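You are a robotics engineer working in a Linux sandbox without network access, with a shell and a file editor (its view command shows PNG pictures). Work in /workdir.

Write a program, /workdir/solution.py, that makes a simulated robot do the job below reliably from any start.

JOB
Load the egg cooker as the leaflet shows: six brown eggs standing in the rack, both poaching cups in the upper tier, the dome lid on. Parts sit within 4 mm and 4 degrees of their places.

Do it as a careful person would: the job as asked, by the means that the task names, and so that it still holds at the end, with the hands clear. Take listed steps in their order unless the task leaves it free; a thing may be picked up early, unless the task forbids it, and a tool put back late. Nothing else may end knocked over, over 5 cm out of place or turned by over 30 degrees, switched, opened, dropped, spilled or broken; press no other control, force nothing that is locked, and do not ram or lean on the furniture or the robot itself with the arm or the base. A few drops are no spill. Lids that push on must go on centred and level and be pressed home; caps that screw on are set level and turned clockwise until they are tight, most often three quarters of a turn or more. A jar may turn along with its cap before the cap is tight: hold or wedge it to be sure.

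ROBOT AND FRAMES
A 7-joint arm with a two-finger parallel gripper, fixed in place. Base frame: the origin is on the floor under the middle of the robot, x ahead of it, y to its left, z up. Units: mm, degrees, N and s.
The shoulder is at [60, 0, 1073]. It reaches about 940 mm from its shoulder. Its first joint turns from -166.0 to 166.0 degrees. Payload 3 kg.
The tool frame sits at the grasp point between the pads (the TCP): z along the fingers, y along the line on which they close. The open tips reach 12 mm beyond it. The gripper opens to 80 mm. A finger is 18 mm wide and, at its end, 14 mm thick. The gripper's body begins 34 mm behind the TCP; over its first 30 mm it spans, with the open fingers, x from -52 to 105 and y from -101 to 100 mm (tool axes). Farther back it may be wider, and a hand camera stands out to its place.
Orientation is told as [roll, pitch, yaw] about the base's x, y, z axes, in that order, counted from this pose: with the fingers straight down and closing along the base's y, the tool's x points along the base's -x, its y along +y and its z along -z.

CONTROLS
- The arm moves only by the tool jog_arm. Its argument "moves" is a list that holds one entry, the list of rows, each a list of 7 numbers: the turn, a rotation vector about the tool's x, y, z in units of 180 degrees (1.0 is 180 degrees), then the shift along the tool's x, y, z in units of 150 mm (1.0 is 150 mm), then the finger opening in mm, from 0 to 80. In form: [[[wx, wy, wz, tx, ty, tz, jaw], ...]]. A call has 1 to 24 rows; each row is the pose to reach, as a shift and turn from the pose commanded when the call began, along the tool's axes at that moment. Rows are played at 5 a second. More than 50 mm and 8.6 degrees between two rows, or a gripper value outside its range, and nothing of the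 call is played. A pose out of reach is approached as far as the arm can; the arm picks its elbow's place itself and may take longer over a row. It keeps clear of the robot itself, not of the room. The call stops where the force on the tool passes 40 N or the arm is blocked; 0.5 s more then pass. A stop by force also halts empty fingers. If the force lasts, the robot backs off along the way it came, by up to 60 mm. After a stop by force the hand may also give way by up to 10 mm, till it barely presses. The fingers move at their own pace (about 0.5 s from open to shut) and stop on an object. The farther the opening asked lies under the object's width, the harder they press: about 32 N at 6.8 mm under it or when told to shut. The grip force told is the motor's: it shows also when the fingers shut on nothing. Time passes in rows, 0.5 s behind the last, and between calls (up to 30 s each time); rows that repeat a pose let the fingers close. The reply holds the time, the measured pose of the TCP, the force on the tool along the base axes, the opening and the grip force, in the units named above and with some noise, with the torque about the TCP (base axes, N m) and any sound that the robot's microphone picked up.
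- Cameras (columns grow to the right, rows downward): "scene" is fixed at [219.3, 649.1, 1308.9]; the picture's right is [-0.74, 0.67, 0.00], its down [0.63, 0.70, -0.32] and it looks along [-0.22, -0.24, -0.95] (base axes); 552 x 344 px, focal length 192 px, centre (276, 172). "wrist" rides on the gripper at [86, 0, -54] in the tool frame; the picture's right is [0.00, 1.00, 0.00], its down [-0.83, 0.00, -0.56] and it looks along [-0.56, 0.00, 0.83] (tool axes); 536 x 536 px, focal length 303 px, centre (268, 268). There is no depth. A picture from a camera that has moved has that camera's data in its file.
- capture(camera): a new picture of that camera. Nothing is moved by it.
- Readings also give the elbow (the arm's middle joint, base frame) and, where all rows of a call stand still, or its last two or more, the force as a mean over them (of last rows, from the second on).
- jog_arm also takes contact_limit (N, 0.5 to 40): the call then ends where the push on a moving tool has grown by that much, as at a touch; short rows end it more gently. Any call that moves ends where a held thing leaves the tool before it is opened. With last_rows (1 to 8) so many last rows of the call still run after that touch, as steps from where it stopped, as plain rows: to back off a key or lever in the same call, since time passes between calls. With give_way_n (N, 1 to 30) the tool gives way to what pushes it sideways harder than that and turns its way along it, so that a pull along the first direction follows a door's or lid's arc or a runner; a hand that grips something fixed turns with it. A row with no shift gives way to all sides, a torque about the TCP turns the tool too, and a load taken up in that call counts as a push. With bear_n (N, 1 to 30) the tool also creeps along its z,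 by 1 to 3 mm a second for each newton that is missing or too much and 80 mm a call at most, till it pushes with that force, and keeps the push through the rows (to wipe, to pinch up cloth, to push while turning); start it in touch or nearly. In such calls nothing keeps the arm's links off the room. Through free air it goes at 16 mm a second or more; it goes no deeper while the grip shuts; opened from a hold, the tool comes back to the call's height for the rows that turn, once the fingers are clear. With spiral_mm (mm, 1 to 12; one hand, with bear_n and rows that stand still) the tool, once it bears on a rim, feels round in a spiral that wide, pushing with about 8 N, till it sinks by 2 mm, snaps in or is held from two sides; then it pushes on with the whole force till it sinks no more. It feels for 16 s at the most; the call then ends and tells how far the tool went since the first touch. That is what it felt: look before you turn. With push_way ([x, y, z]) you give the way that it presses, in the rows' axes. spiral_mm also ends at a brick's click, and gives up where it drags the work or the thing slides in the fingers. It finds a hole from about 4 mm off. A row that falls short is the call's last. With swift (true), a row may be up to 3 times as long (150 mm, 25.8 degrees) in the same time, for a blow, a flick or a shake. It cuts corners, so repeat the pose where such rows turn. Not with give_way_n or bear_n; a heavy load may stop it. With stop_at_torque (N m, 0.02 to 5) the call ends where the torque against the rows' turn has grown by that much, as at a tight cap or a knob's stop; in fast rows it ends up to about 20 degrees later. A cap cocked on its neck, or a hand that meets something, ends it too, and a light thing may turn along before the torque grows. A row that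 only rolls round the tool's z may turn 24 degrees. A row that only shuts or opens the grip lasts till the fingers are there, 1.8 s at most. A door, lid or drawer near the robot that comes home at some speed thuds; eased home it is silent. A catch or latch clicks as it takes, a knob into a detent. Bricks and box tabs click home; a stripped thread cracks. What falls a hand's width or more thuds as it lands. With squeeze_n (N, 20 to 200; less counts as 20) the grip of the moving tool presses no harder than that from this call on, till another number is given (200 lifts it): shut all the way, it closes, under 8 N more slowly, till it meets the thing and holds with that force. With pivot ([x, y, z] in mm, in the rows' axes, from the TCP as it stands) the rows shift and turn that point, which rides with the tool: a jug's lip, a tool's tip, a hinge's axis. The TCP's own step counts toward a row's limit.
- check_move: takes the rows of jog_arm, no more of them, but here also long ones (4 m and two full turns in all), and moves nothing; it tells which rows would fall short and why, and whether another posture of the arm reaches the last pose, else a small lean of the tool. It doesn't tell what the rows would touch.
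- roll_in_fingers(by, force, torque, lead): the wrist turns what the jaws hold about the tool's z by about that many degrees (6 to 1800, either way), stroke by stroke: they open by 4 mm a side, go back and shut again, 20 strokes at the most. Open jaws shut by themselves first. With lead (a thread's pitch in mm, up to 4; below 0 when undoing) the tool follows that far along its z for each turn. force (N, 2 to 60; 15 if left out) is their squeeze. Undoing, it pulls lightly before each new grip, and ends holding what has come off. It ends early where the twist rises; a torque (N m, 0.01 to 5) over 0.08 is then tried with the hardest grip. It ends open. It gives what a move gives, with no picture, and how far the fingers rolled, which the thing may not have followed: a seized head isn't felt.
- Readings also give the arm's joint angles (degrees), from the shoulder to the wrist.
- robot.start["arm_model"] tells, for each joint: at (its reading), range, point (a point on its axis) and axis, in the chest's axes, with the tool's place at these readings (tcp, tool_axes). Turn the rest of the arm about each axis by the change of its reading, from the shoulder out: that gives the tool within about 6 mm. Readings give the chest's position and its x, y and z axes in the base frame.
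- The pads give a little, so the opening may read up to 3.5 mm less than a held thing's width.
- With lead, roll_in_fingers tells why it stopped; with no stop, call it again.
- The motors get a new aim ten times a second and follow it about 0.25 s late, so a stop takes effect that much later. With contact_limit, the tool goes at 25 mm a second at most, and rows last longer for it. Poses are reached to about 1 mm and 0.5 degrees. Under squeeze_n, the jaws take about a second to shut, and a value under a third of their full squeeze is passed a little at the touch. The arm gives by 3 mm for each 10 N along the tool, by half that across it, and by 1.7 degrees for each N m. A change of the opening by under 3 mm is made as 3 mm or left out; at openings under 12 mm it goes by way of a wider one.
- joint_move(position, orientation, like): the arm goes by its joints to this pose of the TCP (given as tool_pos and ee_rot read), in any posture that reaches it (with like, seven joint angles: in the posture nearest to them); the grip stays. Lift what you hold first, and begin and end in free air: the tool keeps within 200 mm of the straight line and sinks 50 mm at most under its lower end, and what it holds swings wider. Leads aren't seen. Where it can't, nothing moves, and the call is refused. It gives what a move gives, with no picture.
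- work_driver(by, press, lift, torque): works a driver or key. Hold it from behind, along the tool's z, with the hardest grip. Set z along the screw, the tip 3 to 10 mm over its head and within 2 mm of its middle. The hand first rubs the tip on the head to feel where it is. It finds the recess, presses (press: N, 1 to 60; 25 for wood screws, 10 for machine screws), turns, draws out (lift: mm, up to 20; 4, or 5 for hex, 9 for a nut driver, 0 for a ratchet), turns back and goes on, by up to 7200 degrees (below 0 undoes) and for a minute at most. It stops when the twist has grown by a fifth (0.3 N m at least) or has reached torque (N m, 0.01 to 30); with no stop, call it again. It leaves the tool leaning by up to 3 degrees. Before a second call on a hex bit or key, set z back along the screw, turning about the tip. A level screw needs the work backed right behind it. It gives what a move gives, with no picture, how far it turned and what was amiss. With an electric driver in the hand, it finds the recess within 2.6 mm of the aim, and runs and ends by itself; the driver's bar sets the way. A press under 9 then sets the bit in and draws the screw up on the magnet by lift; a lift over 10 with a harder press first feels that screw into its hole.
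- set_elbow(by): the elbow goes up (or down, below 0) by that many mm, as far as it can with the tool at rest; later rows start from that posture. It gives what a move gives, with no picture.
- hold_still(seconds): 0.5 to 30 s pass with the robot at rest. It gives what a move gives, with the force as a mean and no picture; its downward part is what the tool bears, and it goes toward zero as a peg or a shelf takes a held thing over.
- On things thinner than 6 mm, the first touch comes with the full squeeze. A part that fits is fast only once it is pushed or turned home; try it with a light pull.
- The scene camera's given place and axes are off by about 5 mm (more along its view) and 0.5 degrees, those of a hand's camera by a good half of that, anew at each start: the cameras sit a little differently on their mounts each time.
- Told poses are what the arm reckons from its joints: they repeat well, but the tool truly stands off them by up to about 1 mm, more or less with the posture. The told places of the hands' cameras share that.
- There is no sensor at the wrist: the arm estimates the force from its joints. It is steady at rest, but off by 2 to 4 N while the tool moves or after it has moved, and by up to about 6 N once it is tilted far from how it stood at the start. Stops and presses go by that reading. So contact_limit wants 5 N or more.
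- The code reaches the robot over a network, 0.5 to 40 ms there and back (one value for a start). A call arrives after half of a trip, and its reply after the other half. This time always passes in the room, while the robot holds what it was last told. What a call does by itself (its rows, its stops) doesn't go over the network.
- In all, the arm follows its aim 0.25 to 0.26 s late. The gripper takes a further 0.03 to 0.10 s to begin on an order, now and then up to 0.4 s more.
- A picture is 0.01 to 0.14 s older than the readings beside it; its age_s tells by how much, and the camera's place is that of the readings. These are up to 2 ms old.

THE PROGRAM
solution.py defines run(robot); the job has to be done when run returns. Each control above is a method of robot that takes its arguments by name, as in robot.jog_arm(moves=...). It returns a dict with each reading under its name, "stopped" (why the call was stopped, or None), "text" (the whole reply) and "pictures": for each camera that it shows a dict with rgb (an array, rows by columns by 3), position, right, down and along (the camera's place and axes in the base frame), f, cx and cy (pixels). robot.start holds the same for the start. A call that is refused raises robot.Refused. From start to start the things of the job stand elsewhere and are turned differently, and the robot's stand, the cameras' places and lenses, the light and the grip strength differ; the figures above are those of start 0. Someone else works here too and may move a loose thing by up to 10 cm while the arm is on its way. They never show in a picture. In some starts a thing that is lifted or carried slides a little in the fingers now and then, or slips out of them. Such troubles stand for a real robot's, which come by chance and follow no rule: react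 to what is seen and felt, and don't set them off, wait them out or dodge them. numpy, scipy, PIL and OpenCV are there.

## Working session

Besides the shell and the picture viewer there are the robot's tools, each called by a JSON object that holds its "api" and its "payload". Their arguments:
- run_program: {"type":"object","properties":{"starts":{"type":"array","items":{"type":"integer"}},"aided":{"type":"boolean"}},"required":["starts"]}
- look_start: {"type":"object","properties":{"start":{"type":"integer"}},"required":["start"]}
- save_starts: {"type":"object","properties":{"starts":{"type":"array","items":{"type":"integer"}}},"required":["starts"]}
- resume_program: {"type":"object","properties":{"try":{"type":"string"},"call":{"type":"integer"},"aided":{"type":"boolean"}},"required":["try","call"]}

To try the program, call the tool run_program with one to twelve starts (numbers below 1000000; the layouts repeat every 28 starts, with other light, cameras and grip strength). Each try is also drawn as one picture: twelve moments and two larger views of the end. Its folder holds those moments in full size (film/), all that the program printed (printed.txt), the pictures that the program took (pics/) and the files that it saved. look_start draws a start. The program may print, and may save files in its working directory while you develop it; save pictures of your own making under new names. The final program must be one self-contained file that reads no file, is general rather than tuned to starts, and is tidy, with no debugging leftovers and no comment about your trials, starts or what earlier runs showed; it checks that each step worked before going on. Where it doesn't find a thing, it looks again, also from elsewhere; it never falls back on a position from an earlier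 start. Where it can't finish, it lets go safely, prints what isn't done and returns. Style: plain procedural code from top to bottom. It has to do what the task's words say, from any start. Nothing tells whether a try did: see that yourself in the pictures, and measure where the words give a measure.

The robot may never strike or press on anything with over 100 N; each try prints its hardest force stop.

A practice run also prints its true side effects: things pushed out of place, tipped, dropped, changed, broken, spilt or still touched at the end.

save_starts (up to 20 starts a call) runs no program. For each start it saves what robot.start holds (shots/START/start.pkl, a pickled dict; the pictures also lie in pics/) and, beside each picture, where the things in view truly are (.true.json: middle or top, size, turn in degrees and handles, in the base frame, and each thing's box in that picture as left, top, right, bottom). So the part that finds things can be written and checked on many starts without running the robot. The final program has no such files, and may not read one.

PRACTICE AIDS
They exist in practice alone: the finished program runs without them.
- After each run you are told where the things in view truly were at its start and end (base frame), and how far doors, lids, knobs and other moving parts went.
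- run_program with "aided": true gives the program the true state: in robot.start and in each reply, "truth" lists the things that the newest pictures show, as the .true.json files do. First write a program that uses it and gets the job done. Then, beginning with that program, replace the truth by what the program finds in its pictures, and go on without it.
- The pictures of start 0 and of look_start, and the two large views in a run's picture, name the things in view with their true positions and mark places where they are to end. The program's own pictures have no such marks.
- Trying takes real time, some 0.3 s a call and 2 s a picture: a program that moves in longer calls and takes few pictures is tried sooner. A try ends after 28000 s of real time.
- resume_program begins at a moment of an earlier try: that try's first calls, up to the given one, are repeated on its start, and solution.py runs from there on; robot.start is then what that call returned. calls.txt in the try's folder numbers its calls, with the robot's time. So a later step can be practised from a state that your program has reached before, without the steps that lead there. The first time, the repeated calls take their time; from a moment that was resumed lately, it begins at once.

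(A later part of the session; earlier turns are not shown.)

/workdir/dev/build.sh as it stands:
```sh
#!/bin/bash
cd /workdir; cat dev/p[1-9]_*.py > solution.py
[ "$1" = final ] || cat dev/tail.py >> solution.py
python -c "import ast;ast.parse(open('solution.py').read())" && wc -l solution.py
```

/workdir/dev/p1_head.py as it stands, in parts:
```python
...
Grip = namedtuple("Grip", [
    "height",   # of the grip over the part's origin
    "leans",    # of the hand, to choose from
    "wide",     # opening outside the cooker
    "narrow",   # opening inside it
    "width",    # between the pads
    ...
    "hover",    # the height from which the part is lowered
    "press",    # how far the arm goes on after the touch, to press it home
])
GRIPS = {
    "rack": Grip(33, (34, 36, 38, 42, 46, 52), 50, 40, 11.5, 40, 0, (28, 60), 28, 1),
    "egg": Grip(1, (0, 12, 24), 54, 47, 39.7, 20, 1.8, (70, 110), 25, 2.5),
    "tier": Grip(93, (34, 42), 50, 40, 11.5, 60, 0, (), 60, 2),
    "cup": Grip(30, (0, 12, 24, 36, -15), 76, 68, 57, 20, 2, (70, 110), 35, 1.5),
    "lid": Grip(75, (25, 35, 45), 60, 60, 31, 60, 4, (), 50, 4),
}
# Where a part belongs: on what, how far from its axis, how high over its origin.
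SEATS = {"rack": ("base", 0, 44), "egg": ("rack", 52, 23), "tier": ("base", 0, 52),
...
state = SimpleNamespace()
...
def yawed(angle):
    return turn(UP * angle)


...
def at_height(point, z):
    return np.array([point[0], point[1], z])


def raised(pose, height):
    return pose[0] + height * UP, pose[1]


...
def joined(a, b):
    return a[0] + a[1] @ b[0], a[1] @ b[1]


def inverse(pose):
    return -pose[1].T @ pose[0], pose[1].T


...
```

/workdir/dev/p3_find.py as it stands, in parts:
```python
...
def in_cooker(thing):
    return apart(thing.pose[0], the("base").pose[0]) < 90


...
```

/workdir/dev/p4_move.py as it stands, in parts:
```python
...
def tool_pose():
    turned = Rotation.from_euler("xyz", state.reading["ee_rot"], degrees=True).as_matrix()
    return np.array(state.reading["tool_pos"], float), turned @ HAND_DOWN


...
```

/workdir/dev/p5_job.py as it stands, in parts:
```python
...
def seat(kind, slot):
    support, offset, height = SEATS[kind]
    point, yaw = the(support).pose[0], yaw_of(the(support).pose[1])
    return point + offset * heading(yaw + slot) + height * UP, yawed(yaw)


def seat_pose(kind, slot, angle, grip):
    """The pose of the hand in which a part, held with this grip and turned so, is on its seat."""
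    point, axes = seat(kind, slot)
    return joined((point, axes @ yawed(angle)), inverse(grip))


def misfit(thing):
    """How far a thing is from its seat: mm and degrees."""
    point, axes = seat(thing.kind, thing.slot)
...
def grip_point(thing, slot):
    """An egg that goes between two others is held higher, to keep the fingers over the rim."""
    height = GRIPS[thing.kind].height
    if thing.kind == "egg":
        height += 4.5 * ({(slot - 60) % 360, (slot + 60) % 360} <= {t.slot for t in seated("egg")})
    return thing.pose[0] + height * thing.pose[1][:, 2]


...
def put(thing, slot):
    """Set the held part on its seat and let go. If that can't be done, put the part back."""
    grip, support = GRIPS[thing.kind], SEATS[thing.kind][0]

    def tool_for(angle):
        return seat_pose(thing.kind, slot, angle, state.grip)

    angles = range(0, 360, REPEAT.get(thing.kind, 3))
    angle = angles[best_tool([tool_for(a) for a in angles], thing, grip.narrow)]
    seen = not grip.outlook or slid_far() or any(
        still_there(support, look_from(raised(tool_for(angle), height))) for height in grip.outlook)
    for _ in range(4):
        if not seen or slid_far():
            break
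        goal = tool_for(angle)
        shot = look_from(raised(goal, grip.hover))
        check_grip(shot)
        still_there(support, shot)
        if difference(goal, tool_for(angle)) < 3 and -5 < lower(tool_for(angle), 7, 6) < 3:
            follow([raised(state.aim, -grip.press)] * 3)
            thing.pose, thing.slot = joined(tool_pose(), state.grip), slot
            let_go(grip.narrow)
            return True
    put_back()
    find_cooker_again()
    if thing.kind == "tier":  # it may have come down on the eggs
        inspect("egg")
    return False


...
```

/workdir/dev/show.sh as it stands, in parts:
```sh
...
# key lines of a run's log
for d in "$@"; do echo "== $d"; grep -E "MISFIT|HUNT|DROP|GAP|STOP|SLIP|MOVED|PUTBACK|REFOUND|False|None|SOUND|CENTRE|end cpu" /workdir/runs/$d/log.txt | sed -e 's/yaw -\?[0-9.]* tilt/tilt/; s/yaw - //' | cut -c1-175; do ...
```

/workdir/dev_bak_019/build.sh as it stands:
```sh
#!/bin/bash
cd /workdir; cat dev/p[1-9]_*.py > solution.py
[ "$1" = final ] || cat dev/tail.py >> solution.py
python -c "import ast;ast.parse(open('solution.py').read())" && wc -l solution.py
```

```bash
cd /workdir && for s in 028_start77 027_start62 026_start46 018_start22; do echo == $s; grep -E " grip |STOP|SLIPPED" runs/$s/log.txt | sed -e 's/\] \[.*ERR/] ERR/' | cut -c1-150; done
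```

```text
== 028_start77
 101.6 #17   grip rack [-18.7   0.   27.2] ERR (-0.0 -0.5 -0.7) yaw 0.4 truetilt 0 share 0.88 gap 11.5
 155.6 #23   grip egg [-1.2  0.   1.5] ERR (0.4 -0.6 -0.4) yaw - truetilt 4 share 0.87 gap 38.9
 226.2 #32   grip egg [ 0.3 -0.   1. ] ERR (0.8 -0.2 -0.6) yaw - truetilt 1 share 0.94 gap 40.0
 290.0 #41   grip egg [-0.2  0.   1.6] ERR (0.7 0.0 -0.0) yaw - truetilt 1 share 0.94 gap 39.2
 358.3 #50   grip egg [-0.4 -0.   1.5] ERR (0.5 -0.6 0.5) yaw - truetilt 2 share 1.00 gap 40.3
 427.9 #59   grip egg [ 3.3 -0.3 14.1] ERR (0.0 0.6 -2.2) yaw - truetilt 5 share 0.89 gap 38.5
 429.3 #60   grip egg [ 3.3 -0.3 14.1] ERR (0.2 1.3 -2.4) yaw - truetilt 4 share 0.89 gap 38.5
 484.9 #67   grip egg [0.5 0.  1.4] ERR (0.3 0.1 0.4) yaw - truetilt 1 share 0.95 gap 39.6
 550.3 #76   grip egg [-0.   0.   5.6] ERR (0.3 -1.0 -0.6) yaw - truetilt 1 share 1.00 gap 40.3
 632.1 #90   grip tier [-52.7  -0.1  77.6] ERR (1.1 -0.6 0.3) yaw 0.5 truetilt 0 share 0.91 gap 11.8
 678.9 #96   grip cup [ 0.  -0.  29.9] ERR (1.0 -0.8 0.8) yaw - truetilt 0 share 0.93 gap 57.0
 722.2 #100 STOP stopped in row 3: the held thing left the tool; the commanded pose is now the measured one [597.1, 227.4, 918.7] 27.4 [-0.2, -1.1, -2
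 723.9 #100 SLIPPED in put [597.1, 227.4, 918.7] 27.4
 766.9 #105 STOP stopped in row 11: the held thing left the tool; the commanded pose is now the measured one [508.5, 393.5, 960.0] 32.9 [1.4, 0.0, -0.
 770.0 #105 SLIPPED in put [508.5, 393.5, 960.0] 32.9
 807.0 #110 STOP stopped in row 6: the held thing left the tool; the commanded pose is now the measured one [533.6, 347.3, 818.6] 47.4 [1.1, -0.3, -2.
 808.9 #110 SLIPPED in take [533.6, 347.3, 818.6] 47.4
 860.1 #117   grip cup [ 0.1  0.1 30.3] ERR (0.4 -0.5 -0.1) yaw - truetilt 1 share 0.81 gap 56.6
 933.8 #128   grip lid [-34.2  -2.6  71.6] ERR (0.2 -2.4 -0.8) yaw - truetilt 2 share 0.63 gap 30.3
 935.2 #129   grip lid [-34.2  -2.6  71.6] ERR (0.1 -3.1 -0.2) yaw - truetilt 1 share 0.65 gap 30.3
 972.1 #132   grip lid [-32.1   0.2  67.9] ERR (0.1 -0.1 0.2) yaw - truetilt 0 share 0.66 gap 30.7
 976.4 #133   grip lid [-36.4   3.6  75.6] ERR (-0.2 -1.2 -1.4) yaw - truetilt 3 share 0.62 gap 30.3
 978.2 #134   grip lid [-36.4   3.6  75.6] ERR (0.3 -0.8 -0.8) yaw - truetilt 1 share 0.60 gap 30.3
== 027_start62
 105.2 #17   grip rack [-18.2   0.2  27.7] ERR (0.3 -0.5 -0.5) yaw 0.7 truetilt 0 share 0.89 gap 11.4
 156.7 #23   grip egg [-0.2 -0.   0.9] ERR (-0.4 -0.6 -0.6) yaw - truetilt 1 share 0.94 gap 39.2
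 214.9 #32   grip egg [-0.1 -0.   1. ] ERR (-0.6 -0.4 -0.8) yaw - truetilt 2 share 0.88 gap 40.0
 277.8 #41   grip egg [0.3 0.  0.7] ERR (-0.3 0.2 -0.9) yaw - truetilt 1 share 1.00 gap 39.2
 346.6 #50   grip egg [ 0.  -0.   0.8] ERR (0.1 -0.1 -0.2) yaw - truetilt 1 share 0.98 gap 40.3
 413.3 #59   grip egg [-0.3  0.   1.3] ERR (0.3 -0.3 -0.2) yaw - truetilt 1 share 0.92 gap 39.4
 477.3 #68   grip egg [ 0.4 -0.   5.4] ERR (0.3 0.3 -0.3) yaw - truetilt 2 share 0.89 gap 40.0
 551.6 #82   grip tier [-51.7   0.3  77.8] ERR (-0.1 -0.5 -0.2) yaw 0.7 truetilt 0 share 0.87 gap 11.8
 596.8 #86 STOP stopped in row 6: the held thing left the tool; the commanded pose is now the measured one [644.7, 311.7, 817.8] 44.5 [-0.5, -1.3, -0.
 598.6 #86 SLIPPED in take [644.7, 311.7, 817.8] 44.5
 647.9 #93   grip cup [-0.5 -0.1 29.9] ERR (-0.2 -0.6 0.5) yaw - truetilt 1 share 0.88 gap 56.6
 697.3 #99   grip cup [-0.1  0.1 30.3] ERR (-0.3 -0.3 -0.2) yaw - truetilt 1 share 0.78 gap 57.1
 770.4 #110   grip lid [-31.6   0.1  68. ] ERR (0.3 0.1 0.4) yaw - truetilt 1 share 0.59 gap 30.8
== 026_start46
 228.3 #30   grip rack [-18.5   0.1  26.9] ERR (-0.1 0.4 -0.7) yaw 0.2 truetilt 0 share 0.88 gap 11.3
 274.8 #36   grip egg [-0.4  0.   0.8] ERR (-0.3 0.1 -0.4) yaw - truetilt 1 share 0.90 gap 39.4
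 341.1 #45   grip egg [-0.8  0.   1. ] ERR (-0.8 0.8 -1.2) yaw - truetilt 1 share 0.88 gap 39.7
 408.7 #54   grip egg [-0.4  0.1  1.9] ERR (-0.8 0.3 -1.1) yaw - truetilt 4 share 0.75 gap 39.2
 474.0 #63   grip egg [-0.5 -0.   0.8] ERR (0.6 -0.2 -0.9) yaw - truetilt 1 share 0.96 gap 39.7
 542.3 #72   grip egg [ 0.1 -0.   1.2] ERR (-0.6 -0.6 -0.3) yaw - truetilt 1 share 0.97 gap 39.4
 607.4 #81   grip egg [ 0.2 -0.   6. ] ERR (-0.9 0.4 -0.8) yaw - truetilt 2 share 0.83 gap 40.0
 699.6 #99   grip egg [-1.   0.   5.2] ERR (-0.6 0.4 -0.4) yaw - truetilt 1 share 1.00 gap 38.6
 819.1 #117   grip egg [-0.1  0.   5.7] ERR (-0.2 0.7 -0.5) yaw - truetilt 1 share 0.88 gap 39.4
 885.8 #129   grip egg [-0.2 -0.   5.3] ERR (-0.9 0.7 -0.2) yaw - truetilt 1 share 0.97 gap 39.2
 976.6 #147   grip egg [ 0.  -0.   5.1] ERR (0.0 0.3 0.1) yaw - truetilt 1 share 0.98 gap 39.7
1062.9 #161   grip tier [-52.1   0.2  76.9] ERR (0.2 -0.3 0.2) yaw -0.0 truetilt 0 share 0.89 gap 11.6
1110.2 #165 STOP stopped in row 9: the held thing left the tool; the commanded pose is now the measured one [588.4, 421.9, 959.0] 39.4 [-0.4, 0.8, 1.7
1112.4 #165 SLIPPED in put [588.4, 421.9, 959.0] 39.4
1158.7 #172   grip cup [-0.3  0.  30.1] ERR (-0.2 0.3 -0.6) yaw - truetilt 1 share 0.93 gap 57.5
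1205.2 #176 SLIPPED in take [580.1, 249.8, 778.1] 0.0
1246.0 #181 STOP stopped in row 10: the held thing left the tool; the commanded pose is now the measured one [500.6, 477.6, 960.2] 27.5 [-1.2, -0.3, 0
1248.8 #181 SLIPPED in put [500.6, 477.6, 960.2] 27.5
1296.2 #188   grip cup [ 0.2 -0.  30.4] ERR (-1.5 0.5 -0.7) yaw - truetilt 0 share 0.86 gap 56.7
1376.8 #199   grip lid [-32.2  -0.1  68.2] ERR (-0.0 0.7 0.8) yaw - truetilt 0 share 0.74 gap 30.8
== 018_start22
 105.2 #18   grip rack [-22.6  -0.3  25. ] ERR (1.0 -1.2 -0.3) yaw 0.0 truetilt 0 share 0.82 gap 11.5
 151.8 #24   grip egg [-1.6 -0.1  0.1] ERR (-0.1 -0.4 -0.3) yaw - truetilt 5 share 0.94 gap 38.9
 211.2 #33   grip egg [0.2 0.  1.1] ERR (0.5 -0.7 -0.3) yaw - truetilt 2 share 0.92 gap 40.2
 269.8 #42   grip egg [-0.5 -0.   1. ] ERR (0.4 -0.5 -1.0) yaw - truetilt 1 share 0.96 gap 39.3
 333.4 #51   grip egg [ 0.2 -0.   1.2] ERR (0.7 -0.9 0.5) yaw - truetilt 1 share 0.98 gap 40.4
 398.0 #60   grip egg [ 0.  -0.   0.6] ERR (0.9 -1.0 -0.9) yaw - truetilt 0 share 0.93 gap 39.8
 459.4 #69   grip egg [-0.4 -0.   5.3] ERR (0.9 -1.5 -0.3) yaw - truetilt 2 share 0.90 gap 40.0
 559.3 #84   grip tier [-51.4  -0.3  77.2] ERR (0.6 -1.3 -0.7) yaw -0.8 truetilt 0 share 0.92 gap 11.7
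 602.6 #90   grip cup [ 0.5 -0.1 30.5] ERR (0.4 -1.0 0.1) yaw - truetilt 1 share 0.97 gap 57.3
 642.2 #94 STOP stopped in row 12: the held thing left the tool; the commanded pose is now the measured one [476.7, 462.4, 969.8] 33.4 [-0.4, 1.4, -0.
 645.4 #94 SLIPPED in put [476.7, 462.4, 969.8] 33.4
 701.9 #101   grip cup [-0.2 -0.  29.7] ERR (0.8 -1.7 0.4) yaw - truetilt 1 share 0.81 gap 56.5
 790.8 #116   grip lid [-31.8  -0.   67.8] ERR (0.9 -0.6 1.0) yaw - truetilt 1 share 0.70 gap 30.9
```

```bash
cd /workdir && for d in runs/027_* runs/028_*; do echo -n "$(basename $d): "; grep -E " grip (rack|tier|cup|lid)" $d/log.txt | sed -e 's/.*grip \([a-z]*\) \(\[[^]]*\]\).*/\1\2/' | tr -s ' ' | tr '\n' ' '; echo; done
```

```text
027_start54: rack[-18.6 0.1 27.2] tier[-51.6 0. 77.9] cup[-0.4 0.1 29.5] cup[-0.2 -0.1 30.1] lid[-31.4 -0.1 67.8] 
027_start55: rack[-18.3 0.1 26.8] tier[-51.3 0.2 77.5] cup[ 0.3 0. 29.6] cup[ 0.1 0.1 30.6] lid[-32.1 0. 68. ] 
027_start56: rack[-19. 0.1 28. ] tier[-51.6 -0. 77.1] cup[-0.1 -0. 30.3] cup[ 0.2 -0.2 29.6] lid[-31.6 -0.4 68.3] 
027_start57: rack[-18.3 0.1 27.3] tier[-51.7 0. 77. ] cup[-0.4 0.1 30.1] cup[ 0.2 -0.1 30.3] lid[-31.1 -0.5 67.7] 
027_start58: rack[-18.5 0.3 27. ] tier[-52.2 0.2 77.2] cup[ 0.1 -0.1 29.6] cup[ 0.6 0.1 30.1] lid[-31.3 -0.3 68.3] 
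027_start59: rack[-22.1 -0.1 25.2] tier[-52.3 -0.3 77.2] cup[-0.2 -0.1 30.1] cup[ 0.9 -0.1 30.1] lid[-31.6 -0.3 68.5] 
027_start60: rack[-19.7 -0. 26.8] tier[-52. -0.1 77.3] cup[ 0.3 0.1 29.8] cup[-0.6 -0.1 30.1] lid[-35.5 2.9 72.5] lid[-35.5 2.9 72.5] lid[-31.9 -0.1 67.7] 
027_start61: rack[-18.5 0.1 26.9] tier[-52. 0.1 77.5] cup[-0.5 0.1 34.7] cup[-0.5 0.1 34.7] cup[ 1.1 0. 30.2] lid[-31.8 -0.1 68.1] 
027_start62: rack[-18.2 0.2 27.7] tier[-51.7 0.3 77.8] cup[-0.5 -0.1 29.9] cup[-0.1 0.1 30.3] lid[-31.6 0.1 68. ] 
027_start63: rack[-18.5 0. 25.9] tier[-52.1 0. 77.3] cup[-0.3 -0. 29.9] cup[ 0. 0.1 30.2] lid[-36. 4.7 74.7] lid[-36. 4.7 74.7] 
027_start64: rack[-20.3 -0. 25.5] tier[-52.1 0.1 77. ] cup[ 0. -0. 29.9] cup[-0.4 0.1 30.2] lid[-31.8 -0.4 68. ] 
027_start65: rack[-18.1 0.2 27.4] tier[-52.7 -0. 76.7] cup[-0. 0. 30.] cup[-0.3 -0.1 30.2] lid[-31.8 0.1 68. ] 
028_start66: rack[-18.9 -0.1 27.4] tier[-51.7 -0. 78.1] cup[ 0.3 0.1 30.1] cup[-0. -0.1 30. ] lid[-32.2 0.2 67.9] 
028_start67: rack[-18.1 0. 27. ] tier[-52.2 0.1 77.1] cup[ 0.1 -0. 29.7] cup[-0.1 -0. 30.5] lid[-31.6 -0.1 68.4] 
028_start68: rack[-19.9 0.1 27.1] tier[-51.7 0.1 77.4] cup[ 0.1 -0. 29.6] cup[ 0.1 -0.1 29.9] lid[-32.1 -0.2 68. ] 
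028_start69: rack[-18.6 0. 27.1] tier[-51.8 0.1 77.6] cup[-0.3 0. 36.3] cup[-0.3 0. 36.3] cup[ 0. 0.1 30.2] lid[-35.4 -4.3 73.2] lid[-35.4 -4.3 73.2] 
028_start70: rack[-18. -0. 27.1] tier[-52.5 0.1 76.7] cup[ 0.1 0.1 29.7] cup[ 0.3 -0. 29.7] lid[-31.6 -0.1 68.4] 
028_start71: rack[-18.5 0.1 28.2] tier[-52.4 -0.1 78.2] cup[-0.2 -0.1 29.9] cup[ 0.1 -0.1 29.7] lid[-31.7 0. 68. ] 
028_start72: rack[-18.3 -0.3 27.4] tier[-51.6 -0.3 77.6] cup[ 0. -0.1 29.6] cup[-0.2 0. 30. ] lid[-32.1 0.1 67.7] 
028_start73: rack[-18.8 -0.1 27.4] tier[-52.5 0. 77.4] cup[ 0.4 -0.1 30.2] cup[ 0.1 0. 30.1] lid[-31.6 -0.1 68.1] 
028_start74: rack[-18.9 -0.2 27.9] tier[-52.4 -0.2 77.5] cup[ 0.2 -0. 30.4] cup[-0.4 -0. 30. ] lid[-31.7 -0.3 67.9] 
028_start75: rack[-18.6 -0. 27.2] tier[-52. 0.4 76.9] cup[-0.4 -0.1 29.5] cup[-0. -0. 29.7] lid[-31.3 -0.1 67.8] 
028_start76: rack[-19.4 0.2 27.7] tier[-52.4 0.1 77.5] cup[ 0.3 0. 30. ] cup[ 0.2 -0. 30.3] lid[-31.8 0.1 68.1] 
028_start77: rack[-18.7 0. 27.2] tier[-52.7 -0.1 77.6] cup[ 0. -0. 29.9] cup[ 0.1 0.1 30.3] lid[-34.2 -2.6 71.6] lid[-34.2 -2.6 71.6] lid[-32.1 0.2 67.9] lid[-36.4 3.6 75.6] lid[-36.4 3.6 75.6] 
```

```bash
cd /workdir && python - <<'E'
import glob,re,collections
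import numpy as np
n=collections.Counter()
for d in sorted(glob.glob('runs/01[5-8]_*')+glob.glob('runs/02[678]_*')):
    try: L=open(d+'/log.txt').read().split('\n')
    except: continue
    last=None; ev=[]
    for l in L:
        m=re.search(r'grip (\w+) \[([^]]*)\]',l)
        if 'study' in l: last=None
        if m:
            k=m.group(1); g=np.array(m.group(2).split(),float)
            if last is None:
                n[k]+=1
                r=np.linalg.norm(g)
                nom={'egg':(0,6.8),'cup':(0,31.5),'lid':(0,77),'rack':(0,35),'tier':(0,95.5)}[k]
                if r>nom[1] or (k=='egg' and 2.8<r<4.6): ev.append((k,g.tolist(),re.search(r'gap ([\d.]+)',l).group(1)))
            last=k
        if 'held thing left' in l: ev.append('OUT')
    if ev: print(d[5:],ev)
print(n)
E
cat > /tmp/prof.txt <<'E'
E
grep -n "cup" dev/lib.py | head; ls dev
```

```text
015_start3 [('egg', [-3.2, -0.3, 2.5], '39.4')]
015_start5 [('egg', [-1.4, -0.0, 3.0], '40.4')]
015_start6 [('egg', [-1.5, 0.2, 2.5], '40.1'), ('egg', [-3.1, -0.2, 2.6], '39.3'), ('egg', [-1.4, 0.1, 6.7], '39.3'), ('egg', [-3.5, -0.2, 8.4], '39.9'), ('egg', [-2.2, 0.2, 7.9], '39.7'), ('egg', [0.6, 0.1, 4.5], '39.5')]
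016_start7 [('lid', [-34.1, 0.1, 69.3], '30.7')]
016_start8 [('lid', [-33.9, -0.7, 70.3], '30.9')]
017_start14 [('lid', [-34.8, -1.4, 72.8], '30.7')]
018_start12 [('lid', [-35.0, -0.7, 73.4], '30.4')]
018_start22 ['OUT']
026_start46 ['OUT', 'OUT']
027_start55 [('egg', [-0.0, -0.0, 7.1], '39.8')]
027_start57 [('egg', [3.3, -0.3, 2.6], '39.1')]
027_start60 [('lid', [-35.5, 2.9, 72.5], '30.6')]
027_start61 [('cup', [-0.5, 0.1, 34.7], '56.3')]
027_start62 ['OUT']
027_start63 [('lid', [-36.0, 4.7, 74.7], '30.5')]
027_start65 [('egg', [-0.2, 0.4, 7.2], '40.0')]
028_start69 [('cup', [-0.3, 0.0, 36.3], '56.2'), ('lid', [-35.4, -4.3, 73.2], '30.8')]
028_start75 [('egg', [-0.6, -0.4, 3.2], '39.4')]
028_start76 [('egg', [-0.1, 0.5, 8.0], '39.9')]
028_start77 [('egg', [3.3, -0.3, 14.1], '38.5'), 'OUT', 'OUT', 'OUT', ('lid', [-34.2, -2.6, 71.6], '30.3')]
Counter({'egg': 358, 'cup': 97, 'rack': 53, 'lid': 50, 'tier': 49})
aided.py
build.sh
c005.npy
cal.py
cal2.py
e1.py
e2.py
exp_drop.py
exp_egg.py
exp_push.py
exp_track.py
fing.py
geo.py
lib.py
m.png
m2.png
mont.py
motion.py
ov0.png
ov1.png
ov2.png
overview.py
p1_head.py
p2_vision.py
p3_find.py
p4_move.py
p5_job.py
rings.py
short.py
show.sh
side.py
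solution_018.py
sum.sh
t1.py
t10.py
t11.py
t12.py
t13.py
t14.py
t15.py
t16.py
t17.py
t18.py
t19.py
t2.py
t20.py
t21.py
t22.py
t3.py
t4.py
t5.py
t6.py
t7.py
t8.py
t9.py
t_col.py
t_hold.py
t_hunt.py
tail.py
v1.py
v2.py
```

```bash
cd /workdir && rm -rf dev_bak_028 && mkdir dev_bak_028 && cp dev/p*.py dev/tail.py dev_bak_028/ && python - <<'E'
import re
p='dev/p1_head.py'; s=open(p).read()
s=s.replace('"cup": Grip(30, (0, 12, 24, 36, -15), 76, 68, 57, 20, 2, (70, 110), 35, 1.5),','"cup": Grip(21, (0, 12, 24, 36, -15), 76, 68, 57, 20, 2, (70, 110), 35, -1.5),')
s=s.replace('''# how far the arm goes on after the touch, to press it home''','''# how far the arm goes on after the touch; below 0 it backs off''')
s=s.replace('''# Where a part belongs''','''OVER_TIER = 30  # the lowest grip on a seated cup at which the fingers clear the tier
# Where a part belongs''')
open(p,'w').write(s)
p='dev/p5_job.py'; s=open(p).read()
s=s.replace('''    point, axes = seat(kind, slot)
    return joined((point, axes @ yawed(angle)), inverse(grip))
''','''    point, axes = seat(kind, slot)
    tool = joined((point, axes @ yawed(angle)), inverse(grip))
    if kind == "cup":  # it sinks the last bit by itself
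        tool = raised(tool, max(point[2] + OVER_TIER - tool[0][2], 0))
    return tool
''')
s=s.replace('''    height = GRIPS[thing.kind].height
    if thing.kind == "egg":
''','''    height = OVER_TIER if thing.kind == "cup" and in_cooker(thing) else GRIPS[thing.kind].height
    if thing.kind == "egg":
''')
s=s.replace('''            thing.pose, thing.slot = joined(tool_pose(), state.grip), slot
''','''            point, axes = joined(tool_pose(), state.grip)
            thing.pose, thing.slot = (at_height(point, seat(thing.kind, slot)[0][2]), axes), slot
''')
open(p,'w').write(s)
E
diff dev_bak_028/p5_job.py dev/p5_job.py; dev/build.sh
```

```text
156c156,159
<     return joined((point, axes @ yawed(angle)), inverse(grip))
---
>     tool = joined((point, axes @ yawed(angle)), inverse(grip))
>     if kind == "cup":  # it sinks the last bit by itself
>         tool = raised(tool, max(point[2] + OVER_TIER - tool[0][2], 0))
>     return tool
210c213
<     height = GRIPS[thing.kind].height
---
>     height = OVER_TIER if thing.kind == "cup" and in_cooker(thing) else GRIPS[thing.kind].height
331c334,335
<             thing.pose, thing.slot = joined(tool_pose(), state.grip), slot
---
>             point, axes = joined(tool_pose(), state.grip)
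>             thing.pose, thing.slot = (at_height(point, seat(thing.kind, slot)[0][2]), axes), slot
1209 solution.py
```

{"api": "run_program", "payload": {"starts": [77,62,46,22,61,69], "aided": true}}

```text
start 77: the program ran to its end; ended at 889 s after 474 calls; force stops 0; side effects: none; picture: runs/029_start77/film.png
truly, at the start (base frame, mm): egg cooker base middle [386.0, 599.0, 770.0], turned -47.0 degrees; egg rack middle [280.0, 852.0, 773.0], turned -34.0 degrees; brown egg middle [77.0, 745.0, 783.0], turned -47.0 degrees; brown egg middle [120.0, 700.0, 783.0], turned -47.0 degrees; brown egg middle [163.0, 655.0, 783.0], turned -47.0 degrees; brown egg middle [122.0, 787.0, 783.0], turned -47.0 degrees; brown egg middle [165.0, 743.0, 783.0], turned -47.0 degrees; brown egg middle [208.0, 698.0, 783.0], turned -47.0 degrees; upper tier middle [506.0, 363.0, 801.0], turned -27.0 degrees; poaching cup middle [596.0, 228.0, 762.0], turned -47.0 degrees; poaching cup middle [670.0, 297.0, 762.0], turned -47.0 degrees; dome lid middle [658.0, 504.0, 789.0], turned -47.0 degrees; black cutting board middle [620.0, 394.0, 744.0], turned -47.0 degrees
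truly, at the end (base frame, mm): egg cooker base middle [386.0, 599.0, 770.0], turned -47.0 degrees; egg rack middle [387.0, 600.0, 809.0], turned -47.0 degrees; upper tier middle [387.0, 600.0, 845.0], turned -47.0 degrees; poaching cup middle [417.0, 568.0, 860.0], turned 14.0 degrees; poaching cup middle [357.0, 632.0, 860.0], turned 14.0 degrees; dome lid middle [387.0, 600.0, 903.0], turned -25.0 degrees; grey cutting board middle [215.0, 790.0, 744.0], turned -46.0 degrees; pink egg holder middle [143.0, 723.0, 756.0], turned -46.0 degrees; black cutting board middle [620.0, 394.0, 744.0], turned -47.0 degrees
The egg cooker is loaded.

start 62: the program ran to its end; ended at 646 s after 238 calls; force stops 0; side effects: none; picture: runs/029_start62/film.png
truly, at the start (base frame, mm): egg cooker base middle [349.0, 583.0, 770.0], turned -42.0 degrees; egg rack middle [276.0, 846.0, 773.0], turned -36.0 degrees; brown egg middle [71.0, 744.0, 783.0], turned -48.0 degrees; brown egg middle [112.0, 698.0, 783.0], turned -49.0 degrees; brown egg middle [154.0, 652.0, 783.0], turned -49.0 degrees; brown egg middle [116.0, 785.0, 783.0], turned -48.0 degrees; brown egg middle [158.0, 740.0, 783.0], turned -48.0 degrees; brown egg middle [200.0, 694.0, 783.0], turned -48.0 degrees; upper tier middle [483.0, 382.0, 801.0], turned -28.0 degrees; poaching cup middle [570.0, 246.0, 762.0], turned -48.0 degrees; poaching cup middle [645.0, 312.0, 762.0], turned -48.0 degrees; dome lid middle [638.0, 520.0, 789.0], turned -48.0 degrees; black cutting board middle [598.0, 410.0, 744.0], turned -48.0 degrees
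truly, at the end (base frame, mm): egg cooker base middle [349.0, 583.0, 770.0], turned -42.0 degrees; egg rack middle [261.0, 867.0, 773.0], turned -40.0 degrees; brown egg middle [68.0, 734.0, 783.0], turned -48.0 degrees; brown egg middle [110.0, 688.0, 783.0], turned -48.0 degrees; brown egg middle [149.0, 647.0, 780.0], turned 5.0 degrees; brown egg middle [113.0, 776.0, 783.0], turned -48.0 degrees; brown egg middle [155.0, 730.0, 783.0], turned -48.0 degrees; brown egg middle [198.0, 686.0, 783.0], turned -45.0 degrees; upper tier middle [483.0, 382.0, 801.0], turned -28.0 degrees; poaching cup middle [570.0, 246.0, 762.0], turned -48.0 degrees; poaching cup middle [645.0, 312.0, 762.0], turned -48.0 degrees; dome lid middle [638.0, 520.0, 789.0], turned -48.0 degrees; grey cutting board middle [209.0, 786.0, 744.0], turned -48.0 degrees; pink egg holder middle [133.0, 709.0, 756.0], turned -47.0 degrees
Stopped: the rack could not be seated. Not done: rack, egg, tier, cup, lid.

start 46: the program ran to its end; ended at 759 s after 399 calls; force stops 0; side effects: none; picture: runs/029_start46/film.png
truly, at the start (base frame, mm): egg cooker base middle [385.0, 599.0, 770.0], turned -44.0 degrees; egg rack middle [275.0, 848.0, 773.0], turned -33.0 degrees; brown egg middle [74.0, 738.0, 783.0], turned -46.0 degrees; brown egg middle [117.0, 694.0, 783.0], turned -46.0 degrees; brown egg middle [161.0, 649.0, 783.0], turned -46.0 degrees; brown egg middle [118.0, 781.0, 783.0], turned -46.0 degrees; brown egg middle [162.0, 737.0, 783.0], turned -46.0 degrees; brown egg middle [205.0, 693.0, 783.0], turned -46.0 degrees; upper tier middle [497.0, 389.0, 801.0], turned -30.0 degrees; poaching cup middle [580.0, 250.0, 762.0], turned -50.0 degrees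; poaching cup middle [657.0, 314.0, 762.0], turned -50.0 degrees; dome lid middle [656.0, 522.0, 789.0], turned -50.0 degrees; pink egg holder middle [140.0, 715.0, 756.0], turned -45.0 degrees
truly, at the end (base frame, mm): egg cooker base middle [385.0, 599.0, 770.0], turned -44.0 degrees; egg rack middle [386.0, 600.0, 809.0], turned -45.0 degrees; upper tier middle [385.0, 599.0, 845.0], turned -44.0 degrees; poaching cup middle [417.0, 569.0, 860.0], turned 14.0 degrees; poaching cup middle [354.0, 630.0, 860.0], turned 8.0 degrees; dome lid middle [384.0, 598.0, 903.0], turned -28.0 degrees; grey cutting board middle [211.0, 785.0, 744.0], turned -45.0 degrees; pink egg holder middle [139.0, 717.0, 756.0], turned -45.0 degrees; black cutting board middle [613.0, 414.0, 744.0], turned -50.0 degrees
The egg cooker is loaded.

start 22: the program ran to its end; ended at 856 s after 451 calls; force stops 0; side effects: none; picture: runs/029_start22/film.png
truly, at the start (base frame, mm): egg cooker base middle [388.0, 604.0, 770.0], turned -53.0 degrees; egg rack middle [281.0, 858.0, 773.0], turned -37.0 degrees; brown egg middle [72.0, 762.0, 783.0], turned -50.0 degrees; brown egg middle [113.0, 715.0, 783.0], turned -50.0 degrees; brown egg middle [153.0, 668.0, 783.0], turned -50.0 degrees; brown egg middle [119.0, 802.0, 783.0], turned -50.0 degrees; brown egg middle [160.0, 755.0, 783.0], turned -50.0 degrees; brown egg middle [200.0, 708.0, 783.0], turned -50.0 degrees; upper tier middle [516.0, 366.0, 801.0], turned -25.0 degrees; poaching cup middle [612.0, 236.0, 762.0], turned -45.0 degrees; poaching cup middle [683.0, 307.0, 762.0], turned -45.0 degrees; dome lid middle [663.0, 514.0, 789.0], turned -45.0 degrees; black cutting board middle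 [629.0, 402.0, 744.0], turned -45.0 degrees
truly, at the end (base frame, mm): egg cooker base middle [388.0, 604.0, 770.0], turned -53.0 degrees; egg rack middle [388.0, 606.0, 809.0], turned -54.0 degrees; upper tier middle [388.0, 604.0, 845.0], turned -53.0 degrees; poaching cup middle [414.0, 569.0, 860.0], turned 14.0 degrees; poaching cup middle [361.0, 640.0, 860.0], turned 9.0 degrees; dome lid middle [387.0, 604.0, 903.0], turned -22.0 degrees; grey cutting board middle [212.0, 799.0, 744.0], turned -49.0 degrees; pink egg holder middle [136.0, 735.0, 756.0], turned -49.0 degrees; egg cooker leaflet middle [574.0, 908.0, 873.0], turned -45.0 degrees
The egg cooker is loaded.

start 61: the program ran to its end; ended at 846 s after 457 calls; force stops 0; side effects: none; picture: runs/029_start61/film.png
truly, at the start (base frame, mm): egg cooker base middle [385.0, 612.0, 770.0], turned -45.0 degrees; egg rack middle [286.0, 845.0, 773.0], turned -39.0 degrees; brown egg middle [76.0, 754.0, 783.0], turned -51.0 degrees; brown egg middle [115.0, 706.0, 783.0], turned -52.0 degrees; brown egg middle [154.0, 658.0, 783.0], turned -52.0 degrees; brown egg middle [124.0, 793.0, 783.0], turned -52.0 degrees; brown egg middle [163.0, 745.0, 783.0], turned -51.0 degrees; brown egg middle [202.0, 697.0, 783.0], turned -51.0 degrees; upper tier middle [482.0, 397.0, 801.0], turned -28.0 degrees; poaching cup middle [570.0, 261.0, 762.0], turned -48.0 degrees; poaching cup middle [645.0, 327.0, 762.0], turned -48.0 degrees; dome lid middle [638.0, 535.0, 789.0], turned -48.0 degrees; pink egg holder middle [139.0, 725.0, 756.0], turned -51.0 degrees
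truly, at the end (base frame, mm): egg cooker base middle [385.0, 612.0, 770.0], turned -45.0 degrees; egg rack middle [386.0, 613.0, 809.0], turned -46.0 degrees; upper tier middle [387.0, 612.0, 845.0], turned -45.0 degrees; poaching cup middle [418.0, 582.0, 860.0], turned 15.0 degrees; poaching cup middle [357.0, 643.0, 860.0], turned 8.0 degrees; dome lid middle [387.0, 613.0, 903.0], turned -24.0 degrees; grey cutting board middle [217.0, 788.0, 744.0], turned -51.0 degrees; pink egg holder middle [139.0, 726.0, 756.0], turned -50.0 degrees; black cutting board middle [597.0, 426.0, 744.0], turned -48.0 degrees; egg cooker leaflet middle [674.0, 854.0, 873.0], turned -45.0 degrees
The egg cooker is loaded.

start 69: the program ran to its end; ended at 753 s after 393 calls; force stops 0; side effects: none; picture: runs/029_start69/film.png
truly, at the start (base frame, mm): egg cooker base middle [396.0, 630.0, 770.0], turned -57.0 degrees; egg rack middle [268.0, 851.0, 773.0], turned -35.0 degrees; brown egg middle [65.0, 745.0, 783.0], turned -47.0 degrees; brown egg middle [107.0, 700.0, 783.0], turned -48.0 degrees; brown egg middle [150.0, 655.0, 783.0], turned -48.0 degrees; brown egg middle [110.0, 788.0, 783.0], turned -47.0 degrees; brown egg middle [152.0, 743.0, 783.0], turned -47.0 degrees; brown egg middle [195.0, 698.0, 783.0], turned -47.0 degrees; upper tier middle [501.0, 387.0, 801.0], turned -28.0 degrees; poaching cup middle [590.0, 252.0, 762.0], turned -48.0 degrees; poaching cup middle [664.0, 319.0, 762.0], turned -48.0 degrees; dome lid middle [656.0, 526.0, 789.0], turned -48.0 degrees; pink egg holder middle [130.0, 721.0, 756.0], turned -47.0 degrees; grey cutting board middle [203.0, 790.0, 744.0], turned -47.0 degrees
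truly, at the end (base frame, mm): egg cooker base middle [396.0, 630.0, 770.0], turned -57.0 degrees; egg rack middle [397.0, 632.0, 809.0], turned -57.0 degrees; brown egg middle [449.0, 634.0, 807.0], turned -47.0 degrees; upper tier middle [396.0, 631.0, 845.0], turned -58.0 degrees; poaching cup middle [420.0, 594.0, 860.0], turned 3.0 degrees; poaching cup middle [373.0, 669.0, 860.0], turned -2.0 degrees; dome lid middle [396.0, 630.0, 903.0], turned -24.0 degrees; grey cutting board middle [203.0, 790.0, 744.0], turned -47.0 degrees; pink egg holder middle [129.0, 722.0, 756.0], turned -47.0 degrees; egg cooker leaflet middle [694.0, 857.0, 873.0], turned -49.0 degrees; black cutting board middle [616.0, 417.0, 744.0], turned -48.0 degrees
The egg cooker is loaded.
```

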